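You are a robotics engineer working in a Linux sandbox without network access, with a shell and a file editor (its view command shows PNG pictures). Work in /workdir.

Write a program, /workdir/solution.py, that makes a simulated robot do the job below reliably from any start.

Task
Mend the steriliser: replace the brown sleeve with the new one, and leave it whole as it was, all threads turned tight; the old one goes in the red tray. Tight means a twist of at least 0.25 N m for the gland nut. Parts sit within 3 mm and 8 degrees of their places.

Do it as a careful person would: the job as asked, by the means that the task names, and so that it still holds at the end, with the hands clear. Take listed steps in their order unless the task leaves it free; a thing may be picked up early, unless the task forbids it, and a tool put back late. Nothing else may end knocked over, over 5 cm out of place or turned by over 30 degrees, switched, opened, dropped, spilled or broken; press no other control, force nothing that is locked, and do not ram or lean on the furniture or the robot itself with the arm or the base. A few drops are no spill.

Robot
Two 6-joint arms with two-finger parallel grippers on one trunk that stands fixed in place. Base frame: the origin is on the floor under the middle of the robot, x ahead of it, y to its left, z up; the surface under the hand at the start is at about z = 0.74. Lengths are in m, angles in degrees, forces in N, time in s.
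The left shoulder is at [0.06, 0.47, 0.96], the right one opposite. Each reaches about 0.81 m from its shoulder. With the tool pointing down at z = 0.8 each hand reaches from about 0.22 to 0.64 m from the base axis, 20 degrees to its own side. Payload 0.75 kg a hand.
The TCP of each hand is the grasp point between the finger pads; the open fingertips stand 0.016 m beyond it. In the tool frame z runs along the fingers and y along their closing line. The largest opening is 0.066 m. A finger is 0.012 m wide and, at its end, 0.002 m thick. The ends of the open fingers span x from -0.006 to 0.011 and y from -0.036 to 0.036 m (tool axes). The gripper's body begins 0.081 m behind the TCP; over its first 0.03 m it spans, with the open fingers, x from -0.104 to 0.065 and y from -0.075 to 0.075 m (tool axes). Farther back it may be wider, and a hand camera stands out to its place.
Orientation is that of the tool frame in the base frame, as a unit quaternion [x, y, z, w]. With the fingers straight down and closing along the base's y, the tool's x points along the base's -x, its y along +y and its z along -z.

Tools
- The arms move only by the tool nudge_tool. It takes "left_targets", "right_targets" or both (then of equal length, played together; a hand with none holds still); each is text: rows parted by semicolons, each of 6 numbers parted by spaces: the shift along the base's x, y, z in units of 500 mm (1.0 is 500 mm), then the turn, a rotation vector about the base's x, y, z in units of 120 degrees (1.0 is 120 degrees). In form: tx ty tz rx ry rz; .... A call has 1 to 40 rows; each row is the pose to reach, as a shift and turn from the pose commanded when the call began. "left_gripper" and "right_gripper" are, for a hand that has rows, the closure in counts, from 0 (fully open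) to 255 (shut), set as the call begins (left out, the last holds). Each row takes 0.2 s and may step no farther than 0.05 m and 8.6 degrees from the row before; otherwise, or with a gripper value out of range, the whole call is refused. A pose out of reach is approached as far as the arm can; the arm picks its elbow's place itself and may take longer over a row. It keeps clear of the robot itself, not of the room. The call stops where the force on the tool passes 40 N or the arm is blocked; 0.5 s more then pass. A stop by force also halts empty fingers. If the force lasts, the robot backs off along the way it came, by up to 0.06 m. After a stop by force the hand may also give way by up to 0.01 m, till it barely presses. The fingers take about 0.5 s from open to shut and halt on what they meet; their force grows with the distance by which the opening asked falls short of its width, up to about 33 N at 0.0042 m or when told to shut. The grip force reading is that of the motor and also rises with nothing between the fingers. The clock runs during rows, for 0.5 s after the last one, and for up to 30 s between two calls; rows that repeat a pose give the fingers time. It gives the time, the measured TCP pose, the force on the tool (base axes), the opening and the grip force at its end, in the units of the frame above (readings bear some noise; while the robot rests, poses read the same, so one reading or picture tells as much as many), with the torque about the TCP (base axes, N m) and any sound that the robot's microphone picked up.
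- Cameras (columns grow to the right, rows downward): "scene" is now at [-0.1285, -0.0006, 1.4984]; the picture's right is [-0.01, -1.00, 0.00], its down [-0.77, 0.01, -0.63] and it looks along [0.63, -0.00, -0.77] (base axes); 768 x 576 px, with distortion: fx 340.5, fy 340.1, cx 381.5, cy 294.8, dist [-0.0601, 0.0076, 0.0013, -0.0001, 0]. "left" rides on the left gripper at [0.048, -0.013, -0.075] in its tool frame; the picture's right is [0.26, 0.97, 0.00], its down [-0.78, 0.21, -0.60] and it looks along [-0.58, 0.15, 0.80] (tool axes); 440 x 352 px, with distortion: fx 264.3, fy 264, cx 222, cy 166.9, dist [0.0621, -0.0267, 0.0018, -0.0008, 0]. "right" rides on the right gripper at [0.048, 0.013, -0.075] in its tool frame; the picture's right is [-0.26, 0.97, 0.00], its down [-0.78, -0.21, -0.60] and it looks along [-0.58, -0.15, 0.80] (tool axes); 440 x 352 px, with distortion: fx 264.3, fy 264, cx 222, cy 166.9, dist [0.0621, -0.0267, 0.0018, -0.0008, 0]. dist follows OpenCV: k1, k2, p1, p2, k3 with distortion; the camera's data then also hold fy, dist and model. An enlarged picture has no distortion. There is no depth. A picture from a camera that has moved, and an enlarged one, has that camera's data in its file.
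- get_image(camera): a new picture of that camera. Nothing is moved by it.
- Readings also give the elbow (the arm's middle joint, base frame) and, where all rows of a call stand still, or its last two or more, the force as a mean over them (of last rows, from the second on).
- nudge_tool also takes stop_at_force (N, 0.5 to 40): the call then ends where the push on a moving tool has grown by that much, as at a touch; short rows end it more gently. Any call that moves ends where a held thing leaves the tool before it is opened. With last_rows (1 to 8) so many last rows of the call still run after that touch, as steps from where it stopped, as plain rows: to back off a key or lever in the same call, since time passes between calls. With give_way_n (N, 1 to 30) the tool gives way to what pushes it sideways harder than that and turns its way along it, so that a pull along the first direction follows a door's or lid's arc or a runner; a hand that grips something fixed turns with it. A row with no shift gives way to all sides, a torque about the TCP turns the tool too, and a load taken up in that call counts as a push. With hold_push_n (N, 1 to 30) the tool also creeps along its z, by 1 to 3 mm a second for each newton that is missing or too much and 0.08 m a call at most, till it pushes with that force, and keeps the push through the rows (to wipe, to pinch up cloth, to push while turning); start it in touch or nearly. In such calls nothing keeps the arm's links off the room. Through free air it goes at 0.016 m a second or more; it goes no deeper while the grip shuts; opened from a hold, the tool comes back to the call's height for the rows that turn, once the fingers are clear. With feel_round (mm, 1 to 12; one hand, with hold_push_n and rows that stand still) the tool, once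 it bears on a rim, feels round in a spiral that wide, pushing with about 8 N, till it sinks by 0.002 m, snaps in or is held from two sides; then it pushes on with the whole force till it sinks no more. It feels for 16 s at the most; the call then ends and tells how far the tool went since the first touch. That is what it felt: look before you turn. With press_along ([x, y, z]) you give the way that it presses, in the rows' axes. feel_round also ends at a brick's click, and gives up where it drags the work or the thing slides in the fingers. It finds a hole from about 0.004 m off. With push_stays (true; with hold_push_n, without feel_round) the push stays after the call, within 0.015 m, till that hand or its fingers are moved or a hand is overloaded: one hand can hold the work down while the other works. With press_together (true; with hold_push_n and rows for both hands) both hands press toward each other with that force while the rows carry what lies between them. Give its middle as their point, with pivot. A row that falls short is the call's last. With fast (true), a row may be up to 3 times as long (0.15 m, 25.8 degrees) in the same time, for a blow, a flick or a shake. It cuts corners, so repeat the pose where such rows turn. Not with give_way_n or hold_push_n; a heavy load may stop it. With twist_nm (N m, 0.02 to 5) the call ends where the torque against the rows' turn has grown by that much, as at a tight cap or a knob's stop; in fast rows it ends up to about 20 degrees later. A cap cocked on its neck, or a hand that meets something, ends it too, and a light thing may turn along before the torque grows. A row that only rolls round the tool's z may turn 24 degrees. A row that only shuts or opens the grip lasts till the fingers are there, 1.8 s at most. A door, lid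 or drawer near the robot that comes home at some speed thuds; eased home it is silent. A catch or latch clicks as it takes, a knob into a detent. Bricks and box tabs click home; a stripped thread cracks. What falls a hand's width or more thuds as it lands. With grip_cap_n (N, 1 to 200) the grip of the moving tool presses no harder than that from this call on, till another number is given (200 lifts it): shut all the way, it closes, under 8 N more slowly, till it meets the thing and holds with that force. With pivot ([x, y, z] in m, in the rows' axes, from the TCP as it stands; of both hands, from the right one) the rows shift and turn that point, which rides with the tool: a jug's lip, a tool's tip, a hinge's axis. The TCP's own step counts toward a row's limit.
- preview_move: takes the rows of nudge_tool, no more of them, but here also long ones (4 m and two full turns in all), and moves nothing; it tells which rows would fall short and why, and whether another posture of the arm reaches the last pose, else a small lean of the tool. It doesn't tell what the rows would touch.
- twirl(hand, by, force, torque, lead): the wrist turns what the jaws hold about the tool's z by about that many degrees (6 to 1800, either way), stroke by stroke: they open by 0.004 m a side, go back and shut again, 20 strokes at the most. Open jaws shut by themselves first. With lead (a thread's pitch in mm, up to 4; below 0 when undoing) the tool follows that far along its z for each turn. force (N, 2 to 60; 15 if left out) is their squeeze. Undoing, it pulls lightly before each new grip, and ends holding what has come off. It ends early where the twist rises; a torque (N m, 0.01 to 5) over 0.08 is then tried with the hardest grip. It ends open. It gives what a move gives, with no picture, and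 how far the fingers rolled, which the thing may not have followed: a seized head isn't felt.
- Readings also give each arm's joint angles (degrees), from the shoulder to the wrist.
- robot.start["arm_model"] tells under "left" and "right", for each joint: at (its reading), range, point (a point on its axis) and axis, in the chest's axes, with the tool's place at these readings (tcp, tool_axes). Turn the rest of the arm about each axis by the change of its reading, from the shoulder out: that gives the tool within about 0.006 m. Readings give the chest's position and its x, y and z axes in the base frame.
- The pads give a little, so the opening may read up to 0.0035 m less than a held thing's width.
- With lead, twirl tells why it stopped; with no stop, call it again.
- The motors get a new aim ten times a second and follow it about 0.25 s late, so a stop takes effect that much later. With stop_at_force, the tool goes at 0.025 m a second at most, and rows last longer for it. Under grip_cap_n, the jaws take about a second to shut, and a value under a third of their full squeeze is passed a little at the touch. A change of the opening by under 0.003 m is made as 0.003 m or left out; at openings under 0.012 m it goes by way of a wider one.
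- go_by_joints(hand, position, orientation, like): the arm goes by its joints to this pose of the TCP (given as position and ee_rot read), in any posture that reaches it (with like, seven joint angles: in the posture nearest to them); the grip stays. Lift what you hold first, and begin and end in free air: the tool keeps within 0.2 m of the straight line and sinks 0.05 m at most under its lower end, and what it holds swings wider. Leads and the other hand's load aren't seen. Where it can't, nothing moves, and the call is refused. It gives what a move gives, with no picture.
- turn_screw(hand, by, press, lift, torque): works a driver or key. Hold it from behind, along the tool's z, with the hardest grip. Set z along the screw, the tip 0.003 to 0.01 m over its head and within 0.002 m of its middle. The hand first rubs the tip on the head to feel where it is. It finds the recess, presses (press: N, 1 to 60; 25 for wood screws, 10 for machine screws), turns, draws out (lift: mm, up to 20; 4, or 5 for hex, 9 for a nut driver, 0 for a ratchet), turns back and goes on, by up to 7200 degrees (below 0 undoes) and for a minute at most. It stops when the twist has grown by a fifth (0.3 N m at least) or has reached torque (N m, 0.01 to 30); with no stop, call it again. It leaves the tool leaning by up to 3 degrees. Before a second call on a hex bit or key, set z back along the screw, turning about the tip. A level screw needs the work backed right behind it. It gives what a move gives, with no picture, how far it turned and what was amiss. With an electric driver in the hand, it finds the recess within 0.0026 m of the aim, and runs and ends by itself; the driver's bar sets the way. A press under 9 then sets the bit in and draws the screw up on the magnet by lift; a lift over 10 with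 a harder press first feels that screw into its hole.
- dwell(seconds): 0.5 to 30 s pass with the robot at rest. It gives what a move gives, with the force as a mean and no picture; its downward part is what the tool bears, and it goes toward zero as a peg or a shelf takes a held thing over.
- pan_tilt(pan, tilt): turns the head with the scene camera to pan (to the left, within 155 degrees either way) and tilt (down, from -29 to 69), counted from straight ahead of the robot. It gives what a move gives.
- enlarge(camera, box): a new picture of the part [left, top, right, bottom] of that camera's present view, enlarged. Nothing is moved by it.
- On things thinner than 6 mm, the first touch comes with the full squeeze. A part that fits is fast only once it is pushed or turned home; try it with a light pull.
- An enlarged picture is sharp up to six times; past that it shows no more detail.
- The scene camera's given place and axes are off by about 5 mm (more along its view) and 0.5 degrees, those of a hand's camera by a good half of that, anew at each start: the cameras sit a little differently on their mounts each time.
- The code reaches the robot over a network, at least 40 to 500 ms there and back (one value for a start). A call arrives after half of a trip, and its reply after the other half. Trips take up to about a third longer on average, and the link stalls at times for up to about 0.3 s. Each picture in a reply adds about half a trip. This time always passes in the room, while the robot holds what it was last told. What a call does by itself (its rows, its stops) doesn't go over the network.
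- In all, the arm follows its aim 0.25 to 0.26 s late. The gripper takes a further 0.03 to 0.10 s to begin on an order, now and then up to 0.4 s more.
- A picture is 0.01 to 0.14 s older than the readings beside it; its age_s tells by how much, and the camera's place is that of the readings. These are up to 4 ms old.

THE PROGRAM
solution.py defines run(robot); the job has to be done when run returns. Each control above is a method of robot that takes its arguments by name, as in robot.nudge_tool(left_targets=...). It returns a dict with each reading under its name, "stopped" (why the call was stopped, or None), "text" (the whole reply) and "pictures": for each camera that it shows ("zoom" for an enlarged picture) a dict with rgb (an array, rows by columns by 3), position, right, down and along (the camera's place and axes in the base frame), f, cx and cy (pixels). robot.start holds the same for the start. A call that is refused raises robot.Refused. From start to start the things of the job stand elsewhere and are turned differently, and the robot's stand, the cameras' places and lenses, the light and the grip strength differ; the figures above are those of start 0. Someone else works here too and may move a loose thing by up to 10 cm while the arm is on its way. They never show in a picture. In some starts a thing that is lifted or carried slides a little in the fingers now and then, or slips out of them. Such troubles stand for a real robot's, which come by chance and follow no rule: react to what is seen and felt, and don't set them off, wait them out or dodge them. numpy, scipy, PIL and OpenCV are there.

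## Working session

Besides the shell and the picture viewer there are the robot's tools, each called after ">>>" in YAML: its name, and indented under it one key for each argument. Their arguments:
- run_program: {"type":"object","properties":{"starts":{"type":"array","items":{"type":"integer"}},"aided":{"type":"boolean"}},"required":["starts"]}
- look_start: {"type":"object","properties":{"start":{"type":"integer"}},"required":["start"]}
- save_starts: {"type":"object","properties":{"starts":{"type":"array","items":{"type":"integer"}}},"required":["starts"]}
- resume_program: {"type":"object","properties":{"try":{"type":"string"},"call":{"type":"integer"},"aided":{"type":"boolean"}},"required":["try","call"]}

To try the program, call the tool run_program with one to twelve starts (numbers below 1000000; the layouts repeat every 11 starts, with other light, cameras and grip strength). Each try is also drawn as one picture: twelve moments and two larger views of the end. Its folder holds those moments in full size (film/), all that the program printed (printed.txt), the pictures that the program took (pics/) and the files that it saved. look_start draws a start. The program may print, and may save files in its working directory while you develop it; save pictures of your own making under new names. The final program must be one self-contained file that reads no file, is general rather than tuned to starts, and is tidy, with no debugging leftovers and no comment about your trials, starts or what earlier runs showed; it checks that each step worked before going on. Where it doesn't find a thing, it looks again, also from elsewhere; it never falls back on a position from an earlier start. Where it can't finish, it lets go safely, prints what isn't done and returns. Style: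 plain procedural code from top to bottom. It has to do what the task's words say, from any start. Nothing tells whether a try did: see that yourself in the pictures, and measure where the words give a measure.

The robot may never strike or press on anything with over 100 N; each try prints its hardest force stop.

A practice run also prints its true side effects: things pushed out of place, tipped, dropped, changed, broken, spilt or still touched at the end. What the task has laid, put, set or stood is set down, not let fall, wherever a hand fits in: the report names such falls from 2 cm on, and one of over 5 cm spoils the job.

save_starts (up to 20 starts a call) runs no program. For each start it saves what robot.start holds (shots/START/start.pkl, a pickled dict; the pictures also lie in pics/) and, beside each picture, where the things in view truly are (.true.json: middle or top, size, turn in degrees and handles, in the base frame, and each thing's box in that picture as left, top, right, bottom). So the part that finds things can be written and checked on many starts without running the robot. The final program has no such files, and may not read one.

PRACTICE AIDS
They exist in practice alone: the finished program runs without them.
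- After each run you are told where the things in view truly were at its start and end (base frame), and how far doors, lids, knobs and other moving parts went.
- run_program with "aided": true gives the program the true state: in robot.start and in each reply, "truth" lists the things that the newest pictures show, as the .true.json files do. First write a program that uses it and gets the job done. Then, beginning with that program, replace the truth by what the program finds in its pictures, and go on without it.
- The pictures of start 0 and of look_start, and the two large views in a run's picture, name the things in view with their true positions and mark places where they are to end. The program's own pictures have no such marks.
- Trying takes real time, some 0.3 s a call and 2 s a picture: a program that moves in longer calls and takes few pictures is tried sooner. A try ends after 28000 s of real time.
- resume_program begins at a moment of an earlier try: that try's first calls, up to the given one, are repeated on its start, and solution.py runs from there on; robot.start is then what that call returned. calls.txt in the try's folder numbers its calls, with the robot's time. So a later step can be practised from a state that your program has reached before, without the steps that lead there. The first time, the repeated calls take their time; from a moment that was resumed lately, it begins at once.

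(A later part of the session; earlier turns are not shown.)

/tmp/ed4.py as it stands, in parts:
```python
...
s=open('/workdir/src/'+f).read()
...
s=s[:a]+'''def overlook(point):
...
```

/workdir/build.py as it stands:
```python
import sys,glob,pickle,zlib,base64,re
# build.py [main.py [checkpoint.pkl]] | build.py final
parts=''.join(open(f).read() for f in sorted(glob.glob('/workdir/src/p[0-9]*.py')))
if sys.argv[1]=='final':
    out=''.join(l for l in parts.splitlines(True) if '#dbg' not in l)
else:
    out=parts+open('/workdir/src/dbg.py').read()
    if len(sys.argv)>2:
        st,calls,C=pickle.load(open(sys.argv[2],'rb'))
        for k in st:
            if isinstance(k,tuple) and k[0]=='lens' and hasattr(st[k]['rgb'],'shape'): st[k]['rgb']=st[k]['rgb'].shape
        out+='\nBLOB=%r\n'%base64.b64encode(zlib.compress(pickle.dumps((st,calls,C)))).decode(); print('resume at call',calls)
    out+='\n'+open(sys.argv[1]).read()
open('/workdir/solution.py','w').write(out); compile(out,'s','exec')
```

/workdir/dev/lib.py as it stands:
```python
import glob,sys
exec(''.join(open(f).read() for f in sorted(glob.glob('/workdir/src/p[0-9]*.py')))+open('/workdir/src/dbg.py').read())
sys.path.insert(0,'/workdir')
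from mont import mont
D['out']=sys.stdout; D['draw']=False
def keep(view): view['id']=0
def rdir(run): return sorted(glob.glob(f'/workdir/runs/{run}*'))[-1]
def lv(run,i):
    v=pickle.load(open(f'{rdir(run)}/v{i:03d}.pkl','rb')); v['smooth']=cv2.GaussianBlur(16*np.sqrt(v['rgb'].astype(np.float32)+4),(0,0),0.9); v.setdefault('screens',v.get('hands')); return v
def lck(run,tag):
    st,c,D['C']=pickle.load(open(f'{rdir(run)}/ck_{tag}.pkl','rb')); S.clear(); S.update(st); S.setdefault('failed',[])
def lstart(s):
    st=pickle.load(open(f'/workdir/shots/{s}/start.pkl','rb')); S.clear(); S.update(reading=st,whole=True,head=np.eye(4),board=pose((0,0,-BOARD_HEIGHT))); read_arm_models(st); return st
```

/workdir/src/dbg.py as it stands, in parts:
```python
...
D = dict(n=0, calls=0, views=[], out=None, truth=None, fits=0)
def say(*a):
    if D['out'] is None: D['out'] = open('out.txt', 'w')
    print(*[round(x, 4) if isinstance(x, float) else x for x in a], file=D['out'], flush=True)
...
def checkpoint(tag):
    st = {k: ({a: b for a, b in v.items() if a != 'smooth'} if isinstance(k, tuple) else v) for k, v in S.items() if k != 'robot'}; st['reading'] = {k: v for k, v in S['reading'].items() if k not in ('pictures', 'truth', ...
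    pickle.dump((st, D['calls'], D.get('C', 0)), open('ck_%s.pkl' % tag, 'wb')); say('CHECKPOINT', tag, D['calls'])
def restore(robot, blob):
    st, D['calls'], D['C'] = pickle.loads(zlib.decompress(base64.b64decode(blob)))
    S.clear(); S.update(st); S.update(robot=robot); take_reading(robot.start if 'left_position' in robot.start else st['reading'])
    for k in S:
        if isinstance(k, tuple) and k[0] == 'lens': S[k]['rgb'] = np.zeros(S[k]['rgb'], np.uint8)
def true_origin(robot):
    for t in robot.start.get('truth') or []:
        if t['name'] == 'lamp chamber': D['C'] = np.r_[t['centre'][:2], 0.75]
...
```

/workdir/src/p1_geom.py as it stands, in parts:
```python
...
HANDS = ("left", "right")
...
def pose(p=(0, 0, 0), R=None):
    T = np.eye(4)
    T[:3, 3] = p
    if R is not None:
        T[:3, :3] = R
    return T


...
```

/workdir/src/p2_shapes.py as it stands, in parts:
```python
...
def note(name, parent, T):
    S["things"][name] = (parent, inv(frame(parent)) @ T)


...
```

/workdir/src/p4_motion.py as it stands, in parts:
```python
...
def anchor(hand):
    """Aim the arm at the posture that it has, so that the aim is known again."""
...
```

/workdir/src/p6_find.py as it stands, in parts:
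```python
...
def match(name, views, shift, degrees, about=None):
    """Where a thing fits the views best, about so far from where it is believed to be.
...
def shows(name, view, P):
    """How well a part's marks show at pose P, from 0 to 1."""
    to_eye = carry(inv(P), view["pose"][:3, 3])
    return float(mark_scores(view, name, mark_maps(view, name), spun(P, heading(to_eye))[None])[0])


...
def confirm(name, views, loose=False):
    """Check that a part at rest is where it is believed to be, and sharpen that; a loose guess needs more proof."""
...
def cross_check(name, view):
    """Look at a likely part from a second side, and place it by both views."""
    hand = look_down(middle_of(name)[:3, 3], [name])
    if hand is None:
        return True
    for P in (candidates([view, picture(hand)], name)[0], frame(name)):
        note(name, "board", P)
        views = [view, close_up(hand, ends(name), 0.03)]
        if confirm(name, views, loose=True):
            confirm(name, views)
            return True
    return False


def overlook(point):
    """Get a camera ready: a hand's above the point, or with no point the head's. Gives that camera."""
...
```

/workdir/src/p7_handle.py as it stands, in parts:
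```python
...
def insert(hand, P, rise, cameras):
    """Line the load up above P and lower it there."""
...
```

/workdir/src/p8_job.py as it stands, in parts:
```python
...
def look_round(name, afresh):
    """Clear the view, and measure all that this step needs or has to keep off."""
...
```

```bash
cd /workdir; ls runs/039_start87/pics | grep png | sed -n 105,150p | tr '\n' ' '; cat mont.py
```

```text
1099_left.png 109_zoom.png 1100_zoom.png 1101_zoom.png 1104_zoom.png 1106_right.png 1107_zoom.png 1108_zoom.png 1109_zoom.png 110_zoom.png 1110_zoom.png 1111_zoom.png 1113_right.png 1114_zoom.png 1117_left.png 1118_zoom.png 1119_zoom.png 111_zoom.png 1122_zoom.png 1125_left.png 1126_zoom.png 1127_zoom.png 112_zoom.png 1131_zoom.png 1134_left.png 1135_zoom.png 1136_zoom.png 1137_zoom.png 1138_zoom.png 1139_zoom.png 113_zoom.png 1141_zoom.png 1142_zoom.png 1144_left.png 1145_zoom.png 1146_zoom.png 1148_zoom.png 1149_zoom.png 114_zoom.png 1150_zoom.png 1152_left.png 1153_zoom.png 1154_zoom.png 115_zoom.png 116_zoom.png 120_zoom.png import sys,cv2,numpy as np
def mont(files,cols,w,out='/workdir/pics/m.png'):
    ims=[]
    for f in files:
        im=cv2.imread(f) if isinstance(f,str) else f
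        h=int(w*0.78); s=min(w/im.shape[1],h/im.shape[0]); im=cv2.resize(im,None,fx=s,fy=s,interpolation=cv2.INTER_AREA if s<1 else cv2.INTER_CUBIC)
        c=np.zeros((h,w,3),np.uint8); c[:min(h,im.shape[0]),:min(w,im.shape[1])]=im[:h,:w]
        if isinstance(f,str): cv2.putText(c,f.split('/')[-1][:-4],(3,14),0,0.5,(0,255,255),1)
        ims.append(c)
    while len(ims)%cols: ims.append(ims[0]*0)
    cv2.imwrite(out,np.vstack([np.hstack(ims[i:i+cols]) for i in range(0,len(ims),cols)]))
if __name__=='__main__': mont(sys.argv[3:],int(sys.argv[1]),int(sys.argv[2]))
```

```bash
cd /workdir; python3 mont.py 4 400 $(for i in 305 314 315 316 317 318 320 321 322 324 326 327; do ls runs/039_start87/pics/${i}_*.png | head -1; done)
```

```text
ls: cannot access 'runs/039_start87/pics/314_*.png': No such file or directory
ls: cannot access 'runs/039_start87/pics/315_*.png': No such file or directory
ls: cannot access 'runs/039_start87/pics/318_*.png': No such file or directory
ls: cannot access 'runs/039_start87/pics/320_*.png': No such file or directory
ls: cannot access 'runs/039_start87/pics/321_*.png': No such file or directory
ls: cannot access 'runs/039_start87/pics/324_*.png': No such file or directory
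ls: cannot access 'runs/039_start87/pics/326_*.png': No such file or directory
ls: cannot access 'runs/039_start87/pics/327_*.png': No such file or directory
```

View /workdir/pics/m.png

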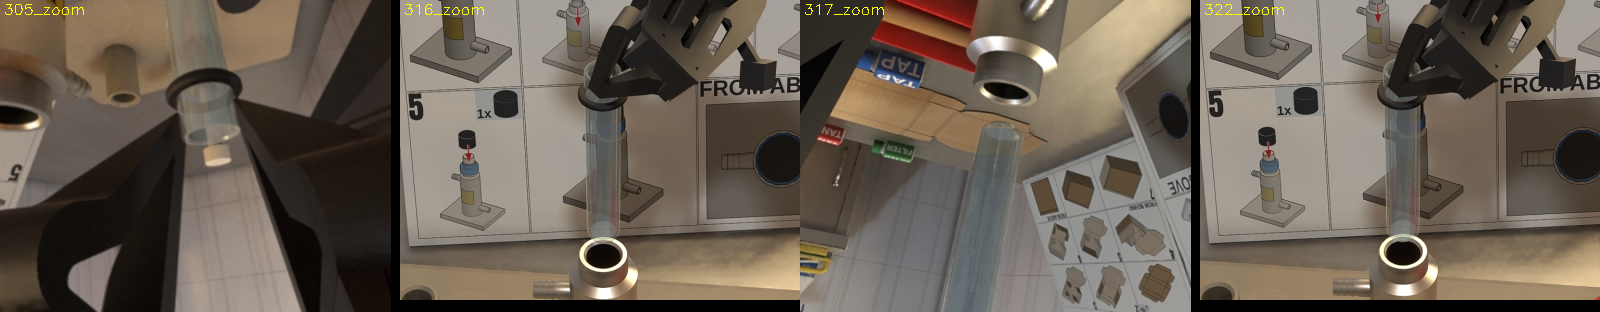

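```bash
cd /workdir; ls runs/039_start87/pics | grep png | sort -n | awk -F_ '$1>335 && $1<400' | tr '\n' ' '; python3 mont.py 5 320 $(ls runs/039_start87/pics | grep png | sort -n | awk -F_ '$1>=345 && $1<385 {print "runs/039_start87/pics/"$0}' | head -25)
```

```text
336_zoom.png 337_zoom.png 338_zoom.png 339_zoom.png 340_zoom.png 341_zoom.png 342_zoom.png 343_zoom.png 346_zoom.png 354_zoom.png 355_zoom.png 356_zoom.png 357_zoom.png 358_zoom.png 359_zoom.png 360_zoom.png 362_left.png 363_zoom.png 364_zoom.png 366_zoom.png 369_left.png 370_zoom.png 371_zoom.png 373_zoom.png 375_left.png 376_zoom.png 377_zoom.png 380_right.png 381_zoom.png 383_zoom.png 386_left.png 387_zoom.png 388_zoom.png 391_zoom.png 393_right.png 394_zoom.png 395_zoom.png 396_zoom.png 397_zoom.png 399_zoom.png 
```

View /workdir/pics/m.png

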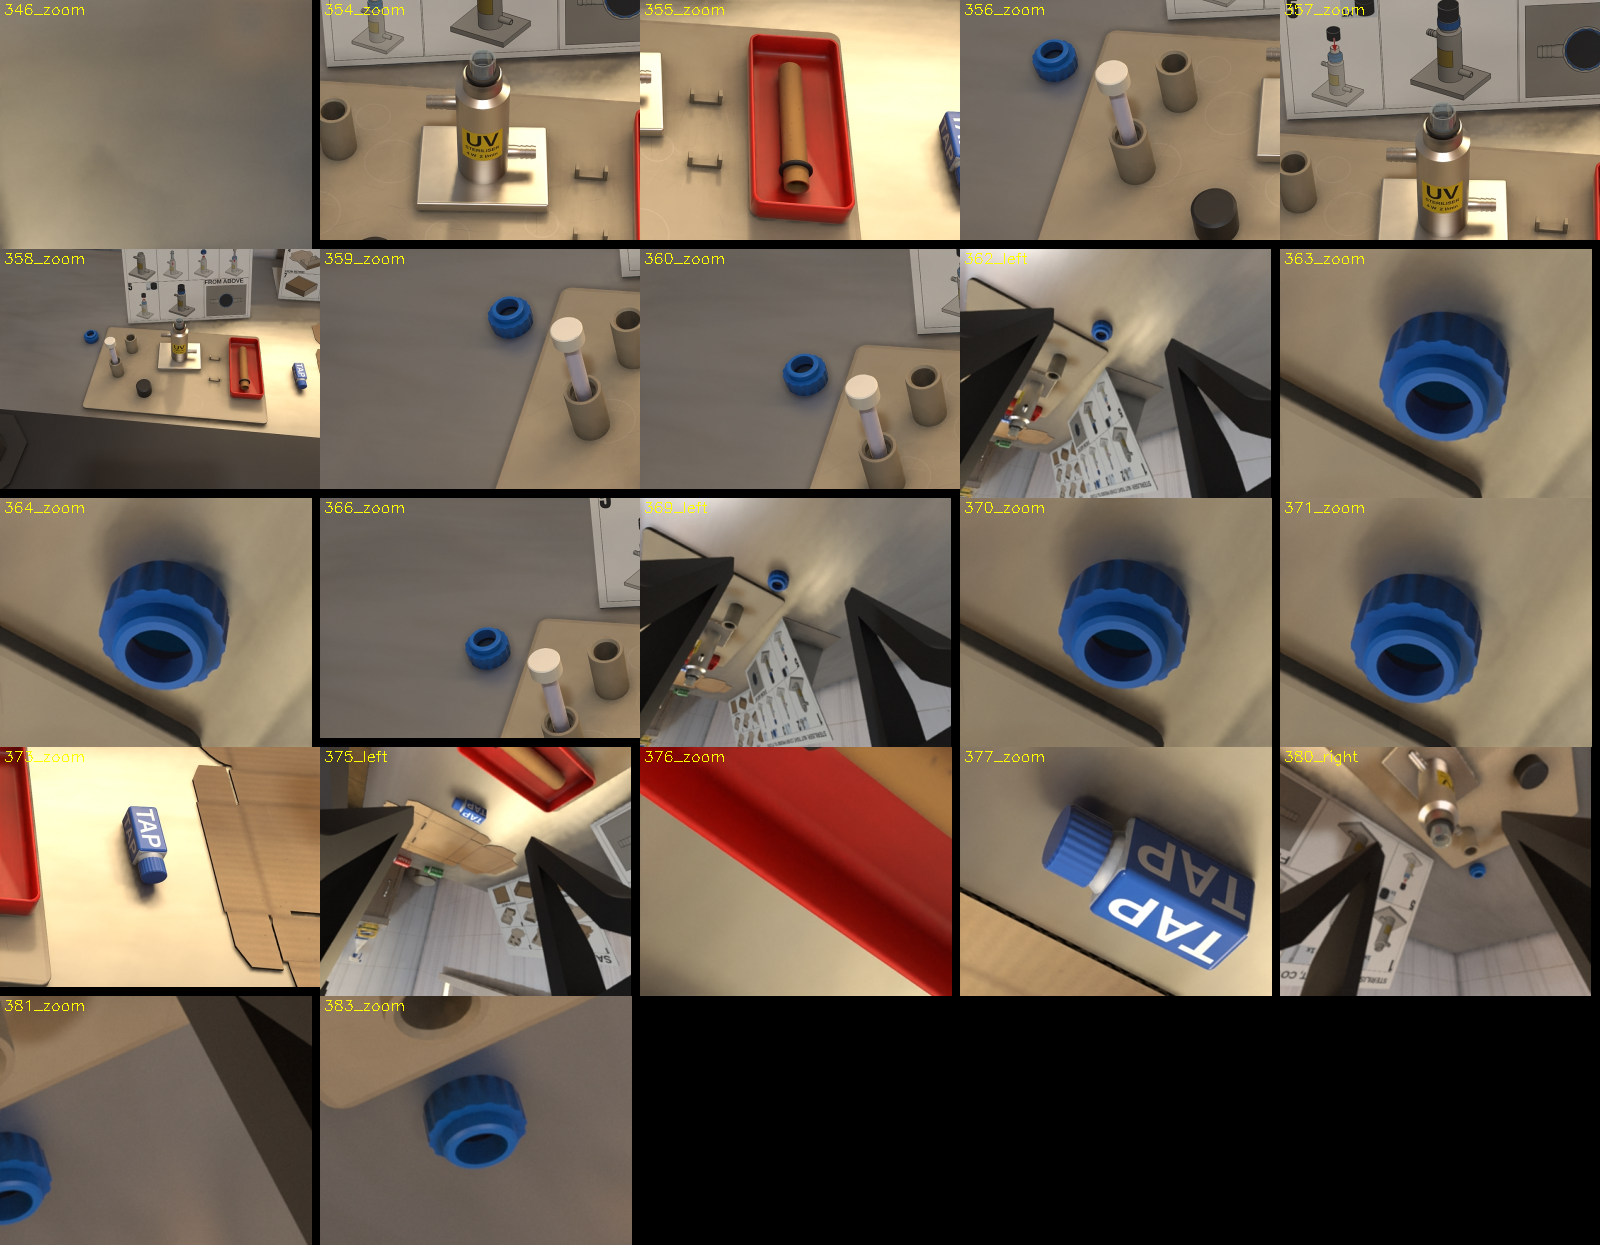

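```bash
cd /workdir; grep -n "dbg" src/p6_find.py; cat > dev/m27.py <<'EOF'
run_=run; bring_=bring; get_ready_=get_ready; search_=search
def bring(name,where):
    checkpoint('%s_%s_%d'%(name.replace(' ',''),where,D['calls'])); say('=====',name,where); bring_(name,where)
class Halt(Exception): pass
def search(name):
    try: search_(name)
    except Trouble: raise Halt()
def run(robot):
    true_origin(robot); D['draw']=False
    try: run_(robot)
    except Halt: print('halt')
    checkpoint('end')
EOF
python3 build.py dev/m27.py
```

```text
93:    say("cand", name, scores(best), best * (1000, 1000, 57.3, 57.3))  #dbg
132:    say("match", name, [(view["id"], len(view["found"]), round(float(view["found"].sum()) / max(len(view["found"]), 1), 2)) for view in views], round(share, 2), "moved", gap(P, T) * ([1000] * 3 + [57.3] * 3), err(name, T))  #dbg
177:        say("seated", name, share, shows(name, views[0], T))  #dbg
186:        say("confirm", name, share, max(shows(name, view, T) for view in views))  #dbg
```

>>> run_program:
  starts: [87]
  aided: true

```text
start 87: the program ran to its end; ended at 946 s after 527 calls; force stops 0; side effects: none; picture: runs/040_start87/film.png
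truly, at the start (base frame, m): new sleeve middle [0.339, 0.062, 0.823], turned 97.0 degrees; gland nut middle [0.436, 0.06, 0.9], turned -90.0 degrees; lamp cover middle [0.436, 0.06, 0.921], turned -90.0 degrees; scrap top [0.406, -0.135, 0.754], turned -90.0 degrees; red tray middle [0.406, -0.135, 0.765], turned -90.0 degrees; lamp chamber middle [0.436, 0.06, 0.822], turned -90.0 degrees; beige work board middle [0.391, 0.06, 0.775], turned -90.0 degrees; blue water sample middle [0.397, -0.295, 0.754], turned -178.0 degrees; brown sample box left front ear middle [0.309, -0.382, 0.741], turned to -0.0 degrees (shut 90.0, open 0.0)
truly, at the end (base frame, m): new sleeve middle [0.438, 0.059, 0.842], turned 78.0 degrees; gland nut middle [0.438, 0.059, 0.9], turned -106.0 degrees; lamp cover middle [0.438, 0.059, 0.921], turned -118.0 degrees; brown sleeve middle [0.406, -0.129, 0.768], turned 82.0 degrees; scrap top [0.406, -0.135, 0.754], turned -90.0 degrees; brown sample box inner wall middle [0.262, -0.485, 0.741], turned to 0.0 degrees (shut 90.0, open 0.0); brown sample box wall top middle [0.286, -0.485, 0.741], turned to -0.0 degrees (shut 90.0, open 0.0); brown sample box left front ear middle [0.309, -0.382, 0.741], turned to -0.0 degrees (shut 90.0, open 0.0); brown sample box front wall middle [0.311, -0.485, 0.741], turned to -0.0 degrees (shut 90.0, open 0.0); brown sample box left side middle [0.399, -0.382, 0.741], turned to 0.0 degrees (shut 90.0, open 0.0); brown sample box middle [0.399, -0.485, 0.741], turned -90.0 degrees; brown sample box right front ear middle [0.309, -0.588, 0.741], turned to -0.0 degrees (shut 90.0, open 0.0); blue water sample middle [0.397, -0.295, 0.754], turned -178.0 degrees; brown sample box right side middle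 [0.4, -0.588, 0.741], turned to 0.0 degrees (shut 90.0, open 0.0); brown sample box left back ear middle [0.487, -0.382, 0.741], turned to 0.0 degrees (shut 90.0, open 0.0); brown sample box back wall middle [0.488, -0.485, 0.741], turned to -0.0 degrees (shut 90.0, open 0.0)
truly, parts that move: brown sample box left front ear turns from 90 (shut) to 0 (open) degrees: -0 at the start, -0 to -0 on the way, -0 at the end; brown sample box inner wall turns from 90 (shut) to 0 (open) degrees: 0 at the start, 0 to 0 on the way, 0 at the end; brown sample box wall top turns from 90 (shut) to 0 (open) degrees: -0 at the start, -0 to -0 on the way, -0 at the end; brown sample box front wall turns from 90 (shut) to 0 (open) degrees: -0 at the start, -0 to -0 on the way, -0 at the end; brown sample box left side turns from 90 (shut) to 0 (open) degrees: 0 at the start, 0 to 0 on the way, 0 at the end; brown sample box right front ear turns from 90 (shut) to 0 (open) degrees: -0 at the start, -0 to -0 on the way, -0 at the end; brown sample box right side turns from 90 (shut) to 0 (open) degrees: 0 at the start, 0 to 0 on the way, 0 at the end; brown sample box back wall turns from 90 (shut) to 0 (open) degrees: -0 at the start, -0 to -0 on the way, -0 at the end
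The steriliser is mended.
```

```bash
cd /workdir; ls runs/040_start87/ck_*; cat > dev/m28.py <<'EOF'
class Halt(Exception): pass
search_=search
def search(name):
    try: search_(name)
    except Trouble: raise Halt()
def run(robot):
    restore(robot,BLOB); D['draw']=True; D['C']=np.array([.436,.06,.75]); D['truth']=robot.start.get('truth')
    for h in HANDS: anchor(h)
    try:
        look_round('nut',True); checkpoint('found')
    except Halt: print('halt')
    checkpoint('end')
EOF
python3 build.py dev/m28.py runs/040_start87/ck_nut_chamber*.pkl; grep -h "^cal\|^head" runs/040_start87/out.txt | cut -c1-250 | sed -n '1p;9,10p;$p'
```

```text
runs/040_start87/ck_cover_aside_123.pkl
runs/040_start87/ck_cover_chamber_488.pkl
runs/040_start87/ck_end.pkl
runs/040_start87/ck_lamp_aside_152.pkl
runs/040_start87/ck_lamp_chamber_451.pkl
runs/040_start87/ck_newsleeve_chamber_306.pkl
runs/040_start87/ck_nut_aside_188.pkl
runs/040_start87/ck_nut_chamber_347.pkl
runs/040_start87/ck_oldsleeve_tray_271.pkl
runs/040_start87/ck_oldsleeve_tray_524.pkl
resume at call 347
head 0.7754 [ -30.31 -196.05    0.01]
cal left [ 1.76 -0.46  0.31 -2.83 -3.14  2.2 ] [ 2.51  1.33 -1.85  0.07  0.1  -0.01] [ -9.94  -4.45 -11.68  -0.18   0.19   0.31] miss [0.93 2.03 0.77 1.1  0.9  1.54 1.49 0.7 ]
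cal left [ 1.75 -0.48  0.36 -2.83 -3.15  2.19] [ 2.47  1.4  -1.86  0.08  0.11  0.  ] [ -9.76  -4.67 -11.54  -0.19   0.18   0.32] miss [1.52 1.96 0.93 1.18 1.13 1.64 1.34 0.69]
cal right [-0.95  0.06 -0.66  3.78  2.08  1.24] [-1.36 -0.71 -2.4  -0.3  -0.13 -0.04] [ -0.09  -9.57 -11.76   0.39   0.25   0.19] miss [2.   1.74 2.27 2.76 0.68 1.4  1.62 1.71]
```

>>> resume_program:
  try: "039_start87"
  call: 311
  aided: true

```text
start 87: the program ran to its end; ended at 702 s after 83 calls; force stops 0; side effects: none; picture: runs/041_start87/film.png
truly, at the start (base frame, m): new sleeve middle [0.339, 0.062, 0.823], turned 97.0 degrees; gland nut middle [0.436, 0.06, 0.9], turned -90.0 degrees; lamp cover middle [0.436, 0.06, 0.921], turned -90.0 degrees; scrap top [0.406, -0.135, 0.754], turned -90.0 degrees; red tray middle [0.406, -0.135, 0.765], turned -90.0 degrees; lamp chamber middle [0.436, 0.06, 0.822], turned -90.0 degrees; beige work board middle [0.391, 0.06, 0.775], turned -90.0 degrees; blue water sample middle [0.397, -0.295, 0.754], turned -178.0 degrees; brown sample box left front ear middle [0.309, -0.382, 0.741], turned to -0.0 degrees (shut 90.0, open 0.0)
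truly, at the end (base frame, m): new sleeve middle [0.433, 0.06, 0.842], turned 83.0 degrees; lamp tube middle [0.361, 0.235, 0.824], turned -51.0 degrees; gland nut middle [0.492, 0.355, 0.753], turned -27.0 degrees; lamp cover middle [0.306, 0.147, 0.766], turned -70.0 degrees; brown sleeve middle [0.404, -0.131, 0.768], turned 83.0 degrees; scrap top [0.406, -0.135, 0.754], turned -90.0 degrees; red tray middle [0.406, -0.135, 0.765], turned -90.0 degrees; lamp chamber middle [0.434, 0.06, 0.822], turned -86.0 degrees; beige work board middle [0.391, 0.06, 0.775], turned -90.0 degrees; blue water sample middle [0.397, -0.295, 0.754], turned -178.0 degrees; brown sample box inner wall middle [0.262, -0.485, 0.741], turned to 0.0 degrees (shut 90.0, open 0.0); brown sample box wall top middle [0.286, -0.485, 0.741], turned to -0.0 degrees (shut 90.0, open 0.0); brown sample box front wall middle [0.311, -0.485, 0.741], turned to -0.0 degrees (shut 90.0, open 0.0); brown sample box left front ear middle [0.309, -0.382, 0.741], turned to -0.0 degrees (shut 90.0, open 0.0); brown sample box middle [0.399, -0.485, 0.741], turned -90.0 degrees; brown sample box left side middle [0.399, -0.382, 0.741], turned to 0.0 degrees (shut 90.0, open 0.0)
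truly, parts that move: brown sample box left front ear turns from 90 (shut) to 0 (open) degrees: -0 at the start, -0 to -0 on the way, -0 at the end; brown sample box inner wall turns from 90 (shut) to 0 (open) degrees: 0 at the start, 0 to 0 on the way, 0 at the end; brown sample box wall top turns from 90 (shut) to 0 (open) degrees: -0 at the start, -0 to -0 on the way, -0 at the end; brown sample box front wall turns from 90 (shut) to 0 (open) degrees: -0 at the start, -0 to -0 on the way, -0 at the end; brown sample box left side turns from 90 (shut) to 0 (open) degrees: 0 at the start, 0 to 0 on the way, 0 at the end; brown sample box right front ear turns from 90 (shut) to 0 (open) degrees: -0 at the start, -0 to -0 on the way, -0 at the end; brown sample box right side turns from 90 (shut) to 0 (open) degrees: 0 at the start, 0 to 0 on the way, 0 at the end; brown sample box back wall turns from 90 (shut) to 0 (open) degrees: -0 at the start, -0 to -0 on the way, -0 at the end
halt
```

```bash
cd /workdir; grep -v "^  #\|^travel" runs/041_start87/out.txt | grep -E "^(match|confirm|seated)" | cut -c1-220 | head -70
```

```text
match chamber [(350, 632, 0.65)] 0.65 moved [-2.68 -0.11 -0.01  0.    0.    3.  ] 
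match tray [(351, 184, 0.81)] 0.81 moved [ 0.01  0.15 -0.    0.   -0.    0.01] 
match lamp [(352, 141, 0.79)] 0.79 moved [ 0.98  0.11  0.13  0.03 -0.01  0.  ] ERR [-0.4 -0.2  0.1] tilt 0.0/0
confirm lamp 0.7887 0.9747
match nut [(353, 173, 0.27)] 0.27 moved [-0.05  0.18 -2.7   0.02 -0.03  0.  ] ERR [ -58.1 -294.7  144.1] tilt 0.0/0
seated nut 0.2687 0.0266
match nut [(355, 156, 0.0)] 0.0 moved [ 0.  0.  0. -0. -0.  0.] ERR [-75.9   6.1  -0.1] tilt 0.0/0
confirm nut 0.0 0.0
match nut [(356, 147, 0.66)] 0.66 moved [-1.24 -0.43 -0.07 -0.29  0.29 -0.01] ERR [ 0.5  0.6 -0.1] tilt 0.4/0
confirm nut 0.6599 1.0
match nut [(356, 148, 0.68), (359, 223, 0.29)] 0.44 moved [ 2.18  1.53 -2.67  0.86  0.48  0.08] ERR [ 2.7  1.6 -2.7] tilt 1.0/0
confirm nut 0.4434 1.0
match nut [(356, 148, 0.65), (360, 223, 0.27)] 0.42 moved [ 2.03  1.28 -2.42  1.38  0.36 -0.18] ERR [ 2.6  1.5 -2.5] tilt 1.3/0
confirm nut 0.4192 1.0
match nut [(362, 154, 0.27)] 0.27 moved [-12.58 -10.91  -6.61   3.64  -5.43  -0.04] ERR [19.2 11.6 -6.7] tilt 6.5/0
confirm nut 0.2705 1.0
match nut [(363, 155, 0.35)] 0.35 moved [ 3.88  3.42  2.48  2.69  6.36 -0.06] ERR [-110.3 -649.3    2.4] tilt 6.9/0
confirm nut 0.3493 0.7216
match nut [(366, 159, 0.0)] 0.0 moved [-0.  0.  0. -0.  0. -0.] ERR [-75.9   6.1  -0.1] tilt 0.0/0
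confirm nut 0.0 0.0025
match nut [(367, 193, 0.59)] 0.59 moved [-0.92  4.47 -2.34 -0.36  1.08 -0.11] ERR [ 0.4  3.2 -2.3] tilt 1.1/0
confirm nut 0.5943 0.9946
match nut [(367, 193, 0.58), (371, 227, 0.32)] 0.44 moved [ 1.22  5.4  -4.09 -0.45  0.34  0.05] ERR [ 1.1  5.6 -4.1] tilt 0.6/0
confirm nut 0.4377 0.9884
match nut [(367, 192, 0.62), (372, 224, 0.3)] 0.45 moved [ 0.75  2.29 -1.75 -0.1  -0.49 -0.1 ] ERR [ 1.1  5.5 -4.1] tilt 0.7/0
confirm nut 0.4515 0.989
match nut [(375, 188, 0.27)] 0.27 moved [ -3.58 -14.95  -5.42  -4.02   1.95   0.  ] ERR [ 8.1 28.7 -5.5] tilt 4.5/0
confirm nut 0.2705 1.0
match nut [(378, 81, 0.0)] 0.0 moved [-0.  0. -0. -0.  0.  0.] ERR [-75.9   6.1  -0.1] tilt 0.0/0
confirm nut 0.0 0.0379
match nut [(379, 179, 0.19)] 0.19 moved [  5.57 -15.    -3.47  -4.16  -0.9   -0.02] ERR [   6.1 -452.2    6.5] tilt 4.3/0
confirm nut 0.1916 0.0221
match nut [(380, 218, 0.18)] 0.18 moved [ 6.12  4.02  0.68 -7.21 -2.37  0.07] ERR [   2.3 -458.2   14.5] tilt 7.6/0
confirm nut 0.184 0.0225
match nut [(381, 155, 0.24)] 0.24 moved [-21.38  -6.63  -0.63  -5.37   1.2   -0.01] ERR [-164.8 -457.8   13.3] tilt 5.5/0
confirm nut 0.2358 0.0
confirm nut 0.0 0.12
match nut [(385, 122, 0.17)] 0.17 moved [18.92  1.83  7.38  0.31 -1.01  0.06] ERR [-57.2   7.9   7.3] tilt 1.0/0
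confirm nut 0.1723 0.0
match nut [(386, 188, 0.54)] 0.54 moved [ 3.67  4.09 -2.06 -0.6   0.15  0.02] ERR [ 1.9  1.5 -2.1] tilt 0.6/0
confirm nut 0.5424 0.9944
match nut [(386, 188, 0.61), (390, 224, 0.23)] 0.4 moved [ 2.39  2.23 -2.39 -0.52 -0.5   3.06] ERR [ 2.5  1.8 -2.4] tilt 0.7/0
confirm nut 0.3999 0.9881
match nut [(386, 188, 0.6), (391, 227, 0.25)] 0.41 moved [ 0.75  0.12 -0.24  0.11 -0.51  3.42] ERR [ 2.5  1.6 -2.3] tilt 0.6/0
confirm nut 0.4072 0.9881
match nut [(394, 188, 0.57)] 0.57 moved [ -0.95 -13.69  -3.86  -0.35  -0.55   0.05] ERR [ 3.7  4.1 -3.9] tilt 0.7/0
confirm nut 0.5669 0.9815
match nut [(394, 188, 0.6), (398, 224, 0.26)] 0.42 moved [ 2.33  2.09 -2.22 -0.42 -0.28  0.56] ERR [ 2.4  1.8 -2.2] tilt 0.5/0
confirm nut 0.4158 0.9776
match nut [(394, 188, 0.61), (399, 223, 0.27)] 0.42 moved [-1.29 -2.29  1.66 -0.08  0.08  2.49] ERR [ 2.4  1.8 -2.2] tilt 0.6/0
confirm nut 0.4221 0.9768
match nut [(402, 179, 0.23)] 0.23 moved [-10.06  -5.08  -7.92   6.37   7.12  -0.1 ] ERR [17.2 36.6 -8.1] tilt 9.6/0
confirm nut 0.2314 0.5227
confirm nut 0.0 0.0
match nut [(407, 135, 0.23)] 0.23 moved [-3.83  4.84 -2.74  2.06  3.97  0.15] ERR [   6.7 -530.     7.2] tilt 4.5/0
confirm nut 0.2283 0.3376
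match nut [(408, 90, 0.38)] 0.38 moved [-2.82  5.96 -4.59 -0.77  5.31 -0.11] ERR [-135.3 -496.6    9.3] tilt 5.4/0
confirm nut 0.3762 0.1325
match nut [(409, 171, 0.18)] 0.18 moved [15.1   3.11  4.82  2.31  3.07 -0.01] ERR [  -5.  -514.5   18.7] tilt 3.8/0
confirm nut 0.1782 0.3983
match nut [(410, 77, 0.28)] 0.28 moved [ 10.63 -10.53   6.22   3.48   1.68   0.06] ERR [   1.9 -291.1   28. ] tilt 3.9/0
confirm nut 0.2789 0.0
match nut [(413, 156, 0.01)] 0.01 moved [14.56 -4.55  3.57 -0.33 -1.26 -0.  ] ERR [-61.6   1.6   3.5] tilt 1.3/0
confirm nut 0.0101 0.0
match nut [(414, 147, 0.67)] 0.67 moved [-1.38 -0.23 -0.06 -0.3   0.31  0.  ] ERR [ 0.4  0.6 -0.1] tilt 0.4/0
confirm nut 0.6667 1.0
match nut [(414, 148, 0.66), (417, 222, 0.3)] 0.44 moved [ 1.89  1.34 -2.72  0.93  0.51 -0.08] ERR [ 2.7  1.6 -2.7] tilt 1.1/0
confirm nut 0.4426 1.0
match nut [(414, 148, 0.64), (418, 222, 0.28)] 0.42 moved [ 2.16  1.46 -2.65  1.49  0.33  0.14] ERR [ 2.7  1.7 -2.7] tilt 1.4/0
confirm nut 0.4228 1.0
```

```bash
cd /workdir; python3 mont.py 3 530 $(ls runs/041_start87/f356_* | tail -1) $(ls runs/041_start87/f359_* | tail -1) $(ls runs/041_start87/f367_* | tail -1) $(ls runs/041_start87/f371_* | tail -1)  $(ls runs/041_start87/f386_* | tail -1) $(ls runs/041_start87/f390_* | tail -1)
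```

```text
(no output)
```

View /workdir/pics/m.png

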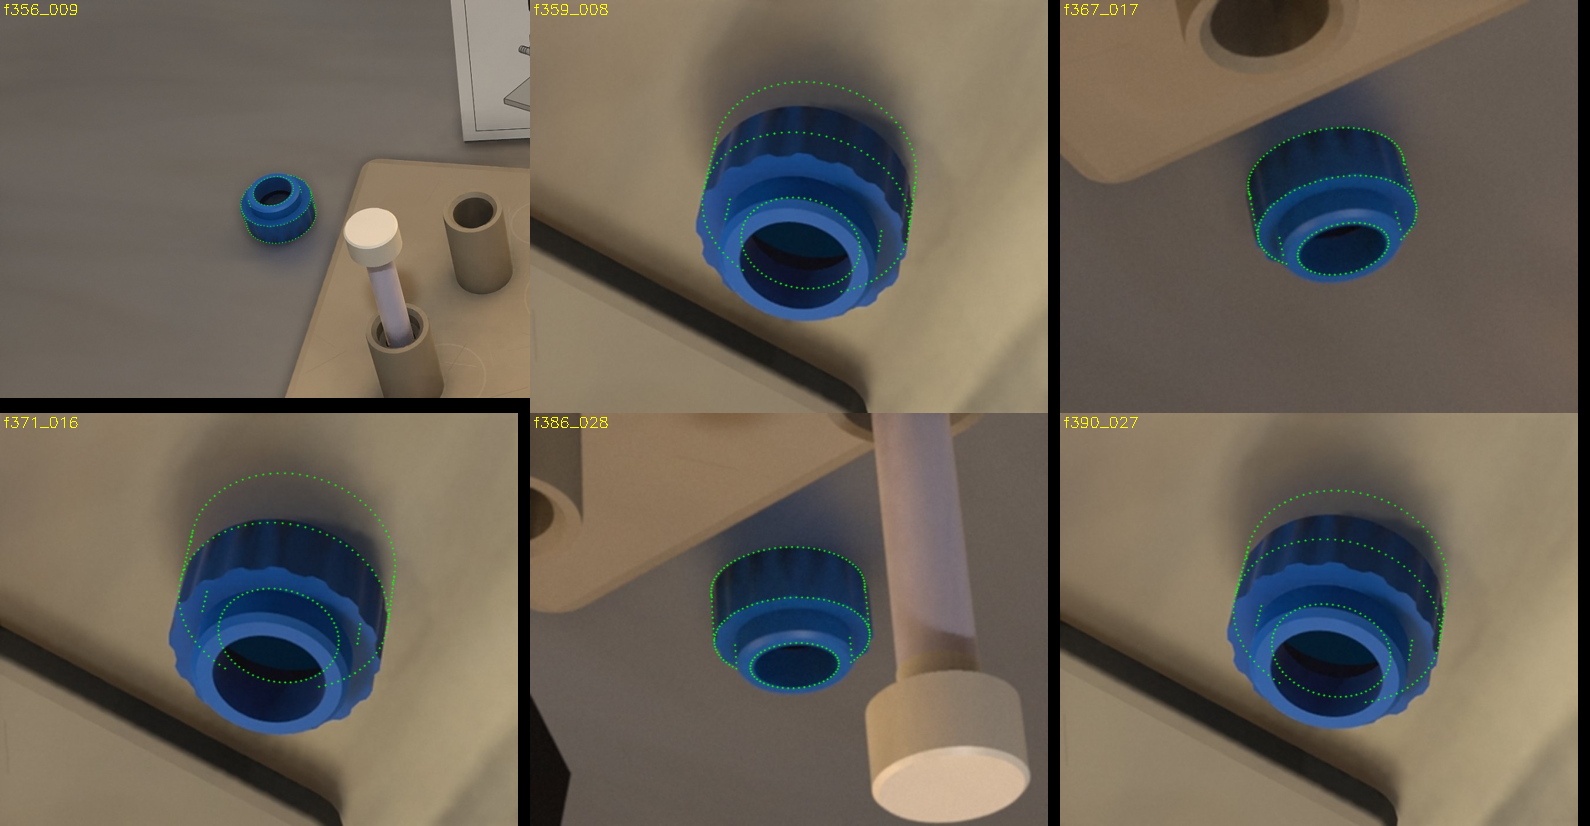

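```bash
cd /workdir; grep -h -A1 -E "^match (new sleeve|nut|cover|lamp|old sleeve) \[\([0-9]+, [0-9]+, [0-9.]+\), \(" runs/03[3-8]_*/out.txt | grep -A1 "^match" | grep -B1 "^confirm" | grep -v "^--" | paste - - | awk '{print}' | sed -E 's/moved \[[^]]*\]//' | cut -c1-150 | sort -k2,3 | awk 'NR%2==1' | head -70
```

```text
match cover [(165, 104, 0.29), (168, 152, 0.19)] 0.23  ERR [ 222.7  117.4 -168.2] tilt 9.1/0	confirm cover 0.2333 0.9533
match cover [(172, 106, 0.48), (175, 0, 0.0)] 0.48  ERR [ 217.4  -49.5 -173.4] tilt 3.9/0	confirm cover 0.4811 1.0
match cover [(418, 117, 0.54), (421, 185, 0.76)] 0.67  	confirm cover 0.6741 1.0
match cover [(435, 128, 0.71), (438, 186, 0.74)] 0.73  	confirm cover 0.7302 1.0
match cover [(465, 127, 0.55), (468, 183, 0.66)] 0.61  	confirm cover 0.6143 1.0
match cover [(570, 102, 0.51), (573, 144, 0.74)] 0.64  ERR [ 1.   0.  -0.3] tilt 1.3/0	confirm cover 0.6432 0.894
match cover [(86, 104, 0.3), (89, 151, 0.22)] 0.25  ERR [ 220.7  116.9 -166.4] tilt 9.1/0	confirm cover 0.2513 0.9406
match cover [(86, 120, 0.44), (89, 184, 0.77)] 0.64  ERR [ 0.9 -0.2  1.9] tilt 1.2/0	confirm cover 0.6399 1.0
match cover [(93, 106, 0.43), (96, 0, 0.0)] 0.43  ERR [ 213.7  -48.5 -170.2] tilt 2.4/0	confirm cover 0.434 1.0
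match lamp [(104, 198, 0.19), (107, 199, 0.25)] 0.22  	confirm lamp 0.2201 0.5591
match lamp [(110, 191, 0.28), (113, 209, 0.2)] 0.24  	confirm lamp 0.2363 0.5112
match lamp [(116, 17, 0.24), (120, 187, 0.3)] 0.29  	confirm lamp 0.2912 0.0453
match lamp [(116, 39, 0.16), (119, 186, 0.31)] 0.28  	confirm lamp 0.2819 0.0095
match lamp [(122, 80, 0.35), (125, 110, 0.32)] 0.33  	confirm lamp 0.3313 0.5116
match lamp [(123, 21, 0.33), (127, 59, 0.45)] 0.42  	confirm lamp 0.419 0.2328
match lamp [(144, 100, 0.12), (148, 213, 0.12)] 0.12  	confirm lamp 0.1173 0.0011
match lamp [(146, 101, 0.15), (150, 251, 0.06)] 0.08  ERR [-74.9  16.8 -28.4] tilt 39.4/0	confirm lamp 0.0844 0.2063
match lamp [(158, 0, 0.0), (161, 31, 0.7)] 0.7  	confirm lamp 0.7034 0.011
match lamp [(159, 31, 0.57), (163, 214, 0.31)] 0.34  ERR [ -81.4 -314.3  -73.2] tilt 62.5/0	confirm lamp 0.3402 1.0
match lamp [(165, 176, 0.45), (168, 233, 0.2)] 0.31  ERR [ -46.5 -320.   -70.9] tilt 65.1/0	confirm lamp 0.3091 0.7978
match lamp [(172, 143, 0.42), (176, 218, 0.18)] 0.28  ERR [ -52.5 -342.5  -82.1] tilt 61.9/0	confirm lamp 0.2766 0.3331
match lamp [(180, 105, 0.44), (183, 135, 0.29)] 0.35  ERR [ -73.5 -339.3  -48.3] tilt 45.1/0	confirm lamp 0.3533 0.251
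match lamp [(185, 179, 0.29), (188, 158, 0.38)] 0.33  	confirm lamp 0.3321 0.7566
match lamp [(186, 215, 0.21), (189, 185, 0.23)] 0.22  ERR [ -17.2 -345.1  -86.2] tilt 88.9/0	confirm lamp 0.2198 0.6471
match lamp [(192, 204, 0.25), (195, 188, 0.23)] 0.24  ERR [ -24.3 -345.   -86.9] tilt 75.7/0	confirm lamp 0.2387 0.5368
match lamp [(195, 25, 0.65), (200, 82, 0.14)] 0.26  	confirm lamp 0.2591 0.055
match lamp [(207, 79, 0.34), (210, 234, 0.13)] 0.18  ERR [ -46.3 -333.4  -51.8] tilt 43.4/0	confirm lamp 0.1798 0.437
match lamp [(213, 78, 0.32), (216, 243, 0.2)] 0.23  ERR [ -44.2 -334.9  -54.5] tilt 43.7/0	confirm lamp 0.2267 0.3324
match lamp [(224, 0, 0.0), (227, 106, 0.3)] 0.3  	confirm lamp 0.2992 0.4164
match lamp [(230, 0, 0.0), (233, 117, 0.32)] 0.32  	confirm lamp 0.3154 0.3298
match lamp [(242, 188, 0.33), (245, 193, 0.3)] 0.32  	confirm lamp 0.3157 0.5791
match lamp [(251, 79, 0.42), (255, 235, 0.15)] 0.22  ERR [ -44.8 -336.4  -53.9] tilt 42.7/0	confirm lamp 0.2174 0.4239
match lamp [(257, 77, 0.33), (260, 248, 0.19)] 0.22  ERR [ -44.  -336.7  -54.9] tilt 43.1/0	confirm lamp 0.2238 0.6321
match lamp [(264, 154, 0.25), (267, 230, 0.16)] 0.19  ERR [ -83.6 -339.1  -58.4] tilt 47.1/0	confirm lamp 0.1916 0.5344
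match lamp [(277, 79, 0.39), (281, 232, 0.12)] 0.19  ERR [ -45.  -336.3  -53.6] tilt 42.7/0	confirm lamp 0.1906 0.4955
match lamp [(283, 84, 0.42), (286, 241, 0.21)] 0.26  ERR [ -40.4 -338.2  -59.3] tilt 43.9/0	confirm lamp 0.2628 0.0861
match lamp [(291, 30, 0.52), (295, 132, 0.26)] 0.31  ERR [ 20.4  84.  -43. ] tilt 44.5/0	confirm lamp 0.3079 0.1934
match lamp [(306, 136, 0.06), (310, 73, 0.29)] 0.14  ERR [231.8 -57.9 -65.2] tilt 56.7/0	confirm lamp 0.1362 0.2502
match lamp [(322, 57, 0.47), (327, 198, 0.08)] 0.17  ERR [276.9 178.5 -78.9] tilt 62.6/0	confirm lamp 0.1656 0.1764
match lamp [(337, 82, 0.28), (341, 213, 0.25)] 0.26  ERR [ -79.2 -314.6  -74.3] tilt 58.8/0	confirm lamp 0.2573 0.8199
match lamp [(346, 77, 0.38), (349, 249, 0.15)] 0.21  ERR [ -43.7 -336.8  -54.9] tilt 43.1/0	confirm lamp 0.208 0.4513
match lamp [(352, 79, 0.26), (356, 240, 0.12)] 0.15  ERR [ -69.7 -342.   -47.9] tilt 42.9/0	confirm lamp 0.1548 0.0986
match lamp [(358, 77, 0.32), (361, 242, 0.21)] 0.24  ERR [ -44.4 -334.8  -54.4] tilt 43.6/0	confirm lamp 0.2374 0.2934
match lamp [(364, 101, 0.34), (367, 174, 0.13)] 0.21  ERR [ -98.5 -328.6  -56.7] tilt 34.4/0	confirm lamp 0.2106 0.0149
match lamp [(377, 79, 0.31), (380, 236, 0.15)] 0.19  ERR [ -44.5 -336.8  -54.2] tilt 42.7/0	confirm lamp 0.1868 0.3292
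match lamp [(417, 78, 0.27), (421, 237, 0.11)] 0.15  ERR [ -46.1 -335.4  -51.4] tilt 42.9/0	confirm lamp 0.1525 0.3193
match lamp [(423, 106, 0.36), (426, 237, 0.13)] 0.2  ERR [ -59.5 -330.3  -55.1] tilt 39.8/0	confirm lamp 0.2028 0.6174
match lamp [(436, 78, 0.42), (440, 234, 0.13)] 0.21  ERR [ -44.9 -336.4  -53.8] tilt 42.7/0	confirm lamp 0.206 0.4707
match lamp [(442, 79, 0.29), (445, 245, 0.19)] 0.21  ERR [ -44.6 -334.8  -54.2] tilt 43.4/0	confirm lamp 0.2127 0.6072
match lamp [(448, 78, 0.38), (451, 244, 0.17)] 0.22  ERR [ -44.6 -334.8  -54.1] tilt 43.7/0	confirm lamp 0.2242 0.2827
match lamp [(473, 141, 0.06), (476, 171, 0.22)] 0.15  ERR [  5.7 147.4 -41.3] tilt 42.2/0	confirm lamp 0.1469 0.0831
match lamp [(491, 79, 0.34), (494, 243, 0.22)] 0.25  ERR [ -44.  -335.1  -54.7] tilt 43.9/0	confirm lamp 0.2462 0.2768
match lamp [(497, 10, 0.9), (500, 166, 0.05)] 0.09  ERR [ 150.6 -146.5  -24.4] tilt 45.5/0	confirm lamp 0.0939 0.0193
match lamp [(503, 152, 0.71), (506, 103, 0.72)] 0.72  ERR [ 0.7  0.5 -1. ] tilt 0.8/0	confirm lamp 0.7168 0.9605
match lamp [(505, 77, 0.48), (508, 244, 0.21)] 0.28  ERR [ -43.1 -336.3  -56.5] tilt 43.8/0	confirm lamp 0.2753 0.1258
match lamp [(515, 15, 0.47), (520, 140, 0.36)] 0.37  ERR [ 14.6  43.9 -28.3] tilt 31.8/0	confirm lamp 0.3719 0.4191
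match lamp [(530, 61, 0.28), (535, 233, 0.06)] 0.1  ERR [ 95.8 369.2 -80.1] tilt 69.8/0	confirm lamp 0.1035 0.2438
match lamp [(538, 116, 0.3), (543, 235, 0.11)] 0.18  ERR [ 119.7 -230.   -40. ] tilt 40.6/0	confirm lamp 0.1756 0.25
match lamp [(559, 175, 0.39), (563, 208, 0.28)] 0.33  ERR [ -59.9 -317.5  -71.4] tilt 64.3/0	confirm lamp 0.3338 0.7912
match lamp [(571, 77, 0.29), (574, 240, 0.23)] 0.24  ERR [ -45.2 -333.9  -53.1] tilt 43.7/0	confirm lamp 0.2429 0.3757
match lamp [(585, 78, 0.36), (588, 242, 0.17)] 0.22  ERR [ -46.1 -332.8  -52.4] tilt 43.1/0	confirm lamp 0.2161 0.5558
match lamp [(594, 0, 0.0), (597, 0, 0.0)] 0.0  ERR [ 22.3  84.  -56. ] tilt 41.0/0	confirm lamp 0.0 0.2242
match lamp [(600, 35, 0.56), (604, 121, 0.17)] 0.26  ERR [ 31.8  17.6 -35.5] tilt 29.6/0	confirm lamp 0.2585 0.1306
match lamp [(607, 14, 0.43), (612, 111, 0.24)] 0.26  ERR [ 20.8  82.7 -43.5] tilt 44.1/0	confirm lamp 0.2581 0.0528
match lamp [(628, 48, 0.33), (633, 198, 0.09)] 0.14  ERR [275.6 198.8 -83.9] tilt 74.9/0	confirm lamp 0.138 0.0056
match lamp [(640, 169, 0.27), (643, 232, 0.22)] 0.24  ERR [  -9.9 -347.4  -83.4] tilt 88.4/0	confirm lamp 0.2385 0.3627
match lamp [(649, 156, 0.47), (653, 204, 0.22)] 0.33  ERR [ -38.4 -347.   -80. ] tilt 63.1/0	confirm lamp 0.3291 0.2825
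match lamp [(657, 78, 0.36), (660, 238, 0.13)] 0.19  ERR [ -43.3 -338.3  -56.2] tilt 42.7/0	confirm lamp 0.1904 0.2688
match lamp [(663, 78, 0.37), (666, 246, 0.16)] 0.21  ERR [ -44.8 -333.4  -53.9] tilt 43.3/0	confirm lamp 0.2068 0.5802
match lamp [(676, 181, 0.23), (679, 211, 0.16)] 0.19  ERR [ -80.4 -340.3  -54.2] tilt 51.8/0	confirm lamp 0.1918 0.5439
```

```bash
cd /workdir; python3 - <<'EOF'
import sys; sys.path.insert(0,'/tmp')
f='/workdir/src/p6_find.py'; s=open(f).read()
old='''    """Look at a likely part from a second side, and place it by both views."""
'''
new='''    """Look at a likely part from a second side, and place it by both views.

    In a far posture the hand's camera may be some millimetres off; a clear sight of the part then does.
    """
'''
assert s.count(old)==1; s=s.replace(old,new)
old='''            confirm(name, views)
            return True
    return False
'''
new='''            confirm(name, views)
            return True
    T, share = match(name, views[1:], 0.005, 1)
    say("alone", name, share, len(views[1]["found"]), shows(name, views[1], T))  #dbg
    return share > 0.52 and len(views[1]["found"]) > 80 and shows(name, views[1], T) > 0.5
'''
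assert s.count(old)==1; s=s.replace(old,new)
open(f,'w').write(s)
EOF
cat > dev/t50.py <<'EOF'
exec(open('/workdir/dev/lib.py').read())
lck('041_start87','end')
for a,b in ((356,360),(367,372),(386,391),(394,399)):
    A,B=lv('041_start87',a),lv('041_start87',b)
    note('nut','board',pose((.056,.295,-.01)))
    print(confirm('nut',[A],loose=True))
    T,share=match('nut',[B],.005,1); print('ALONE',share,shows('nut',B,T))
EOF
python3 dev/t50.py | cut -c1-200
```

```text
match nut [(356, 147, 0.63)] 0.63 moved [ 0.2   0.32  0.08 -0.71  0.42  0.02] 
confirm nut 0.6259 1.0
True
match nut [(360, 223, 0.63)] 0.63 moved [ 3.46 -1.55  2.47  0.61 -0.24 -0.  ] 
ALONE 0.6268099546432495 1.0
match nut [(367, 192, 0.59)] 0.59 moved [ 0.24  3.16 -2.37 -0.48  0.95 -0.09] 
confirm nut 0.5869 0.9896
True
match nut [(372, 221, 0.63)] 0.63 moved [ 3.5  -4.46  4.52  0.42 -0.48 -0.01] 
ALONE 0.6318899989128113 1.0
match nut [(386, 188, 0.55)] 0.55 moved [ 1.93  1.83 -2.32 -0.38  0.33 -0.03] 
confirm nut 0.5501 0.9994
True
match nut [(391, 225, 0.63)] 0.63 moved [ 1.76 -3.01  4.3   0.46 -0.12 -0.  ] 
ALONE 0.6337944865226746 1.0
match nut [(394, 189, 0.55)] 0.55 moved [ 1.89  1.58 -2.03 -0.68  0.02  0.04] 
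confirm nut 0.5475 0.9844
True
match nut [(399, 222, 0.64)] 0.64 moved [ 1.62 -2.58  4.21  0.58  0.08 -0.  ] 
ALONE 0.6367899179458618 1.0
```

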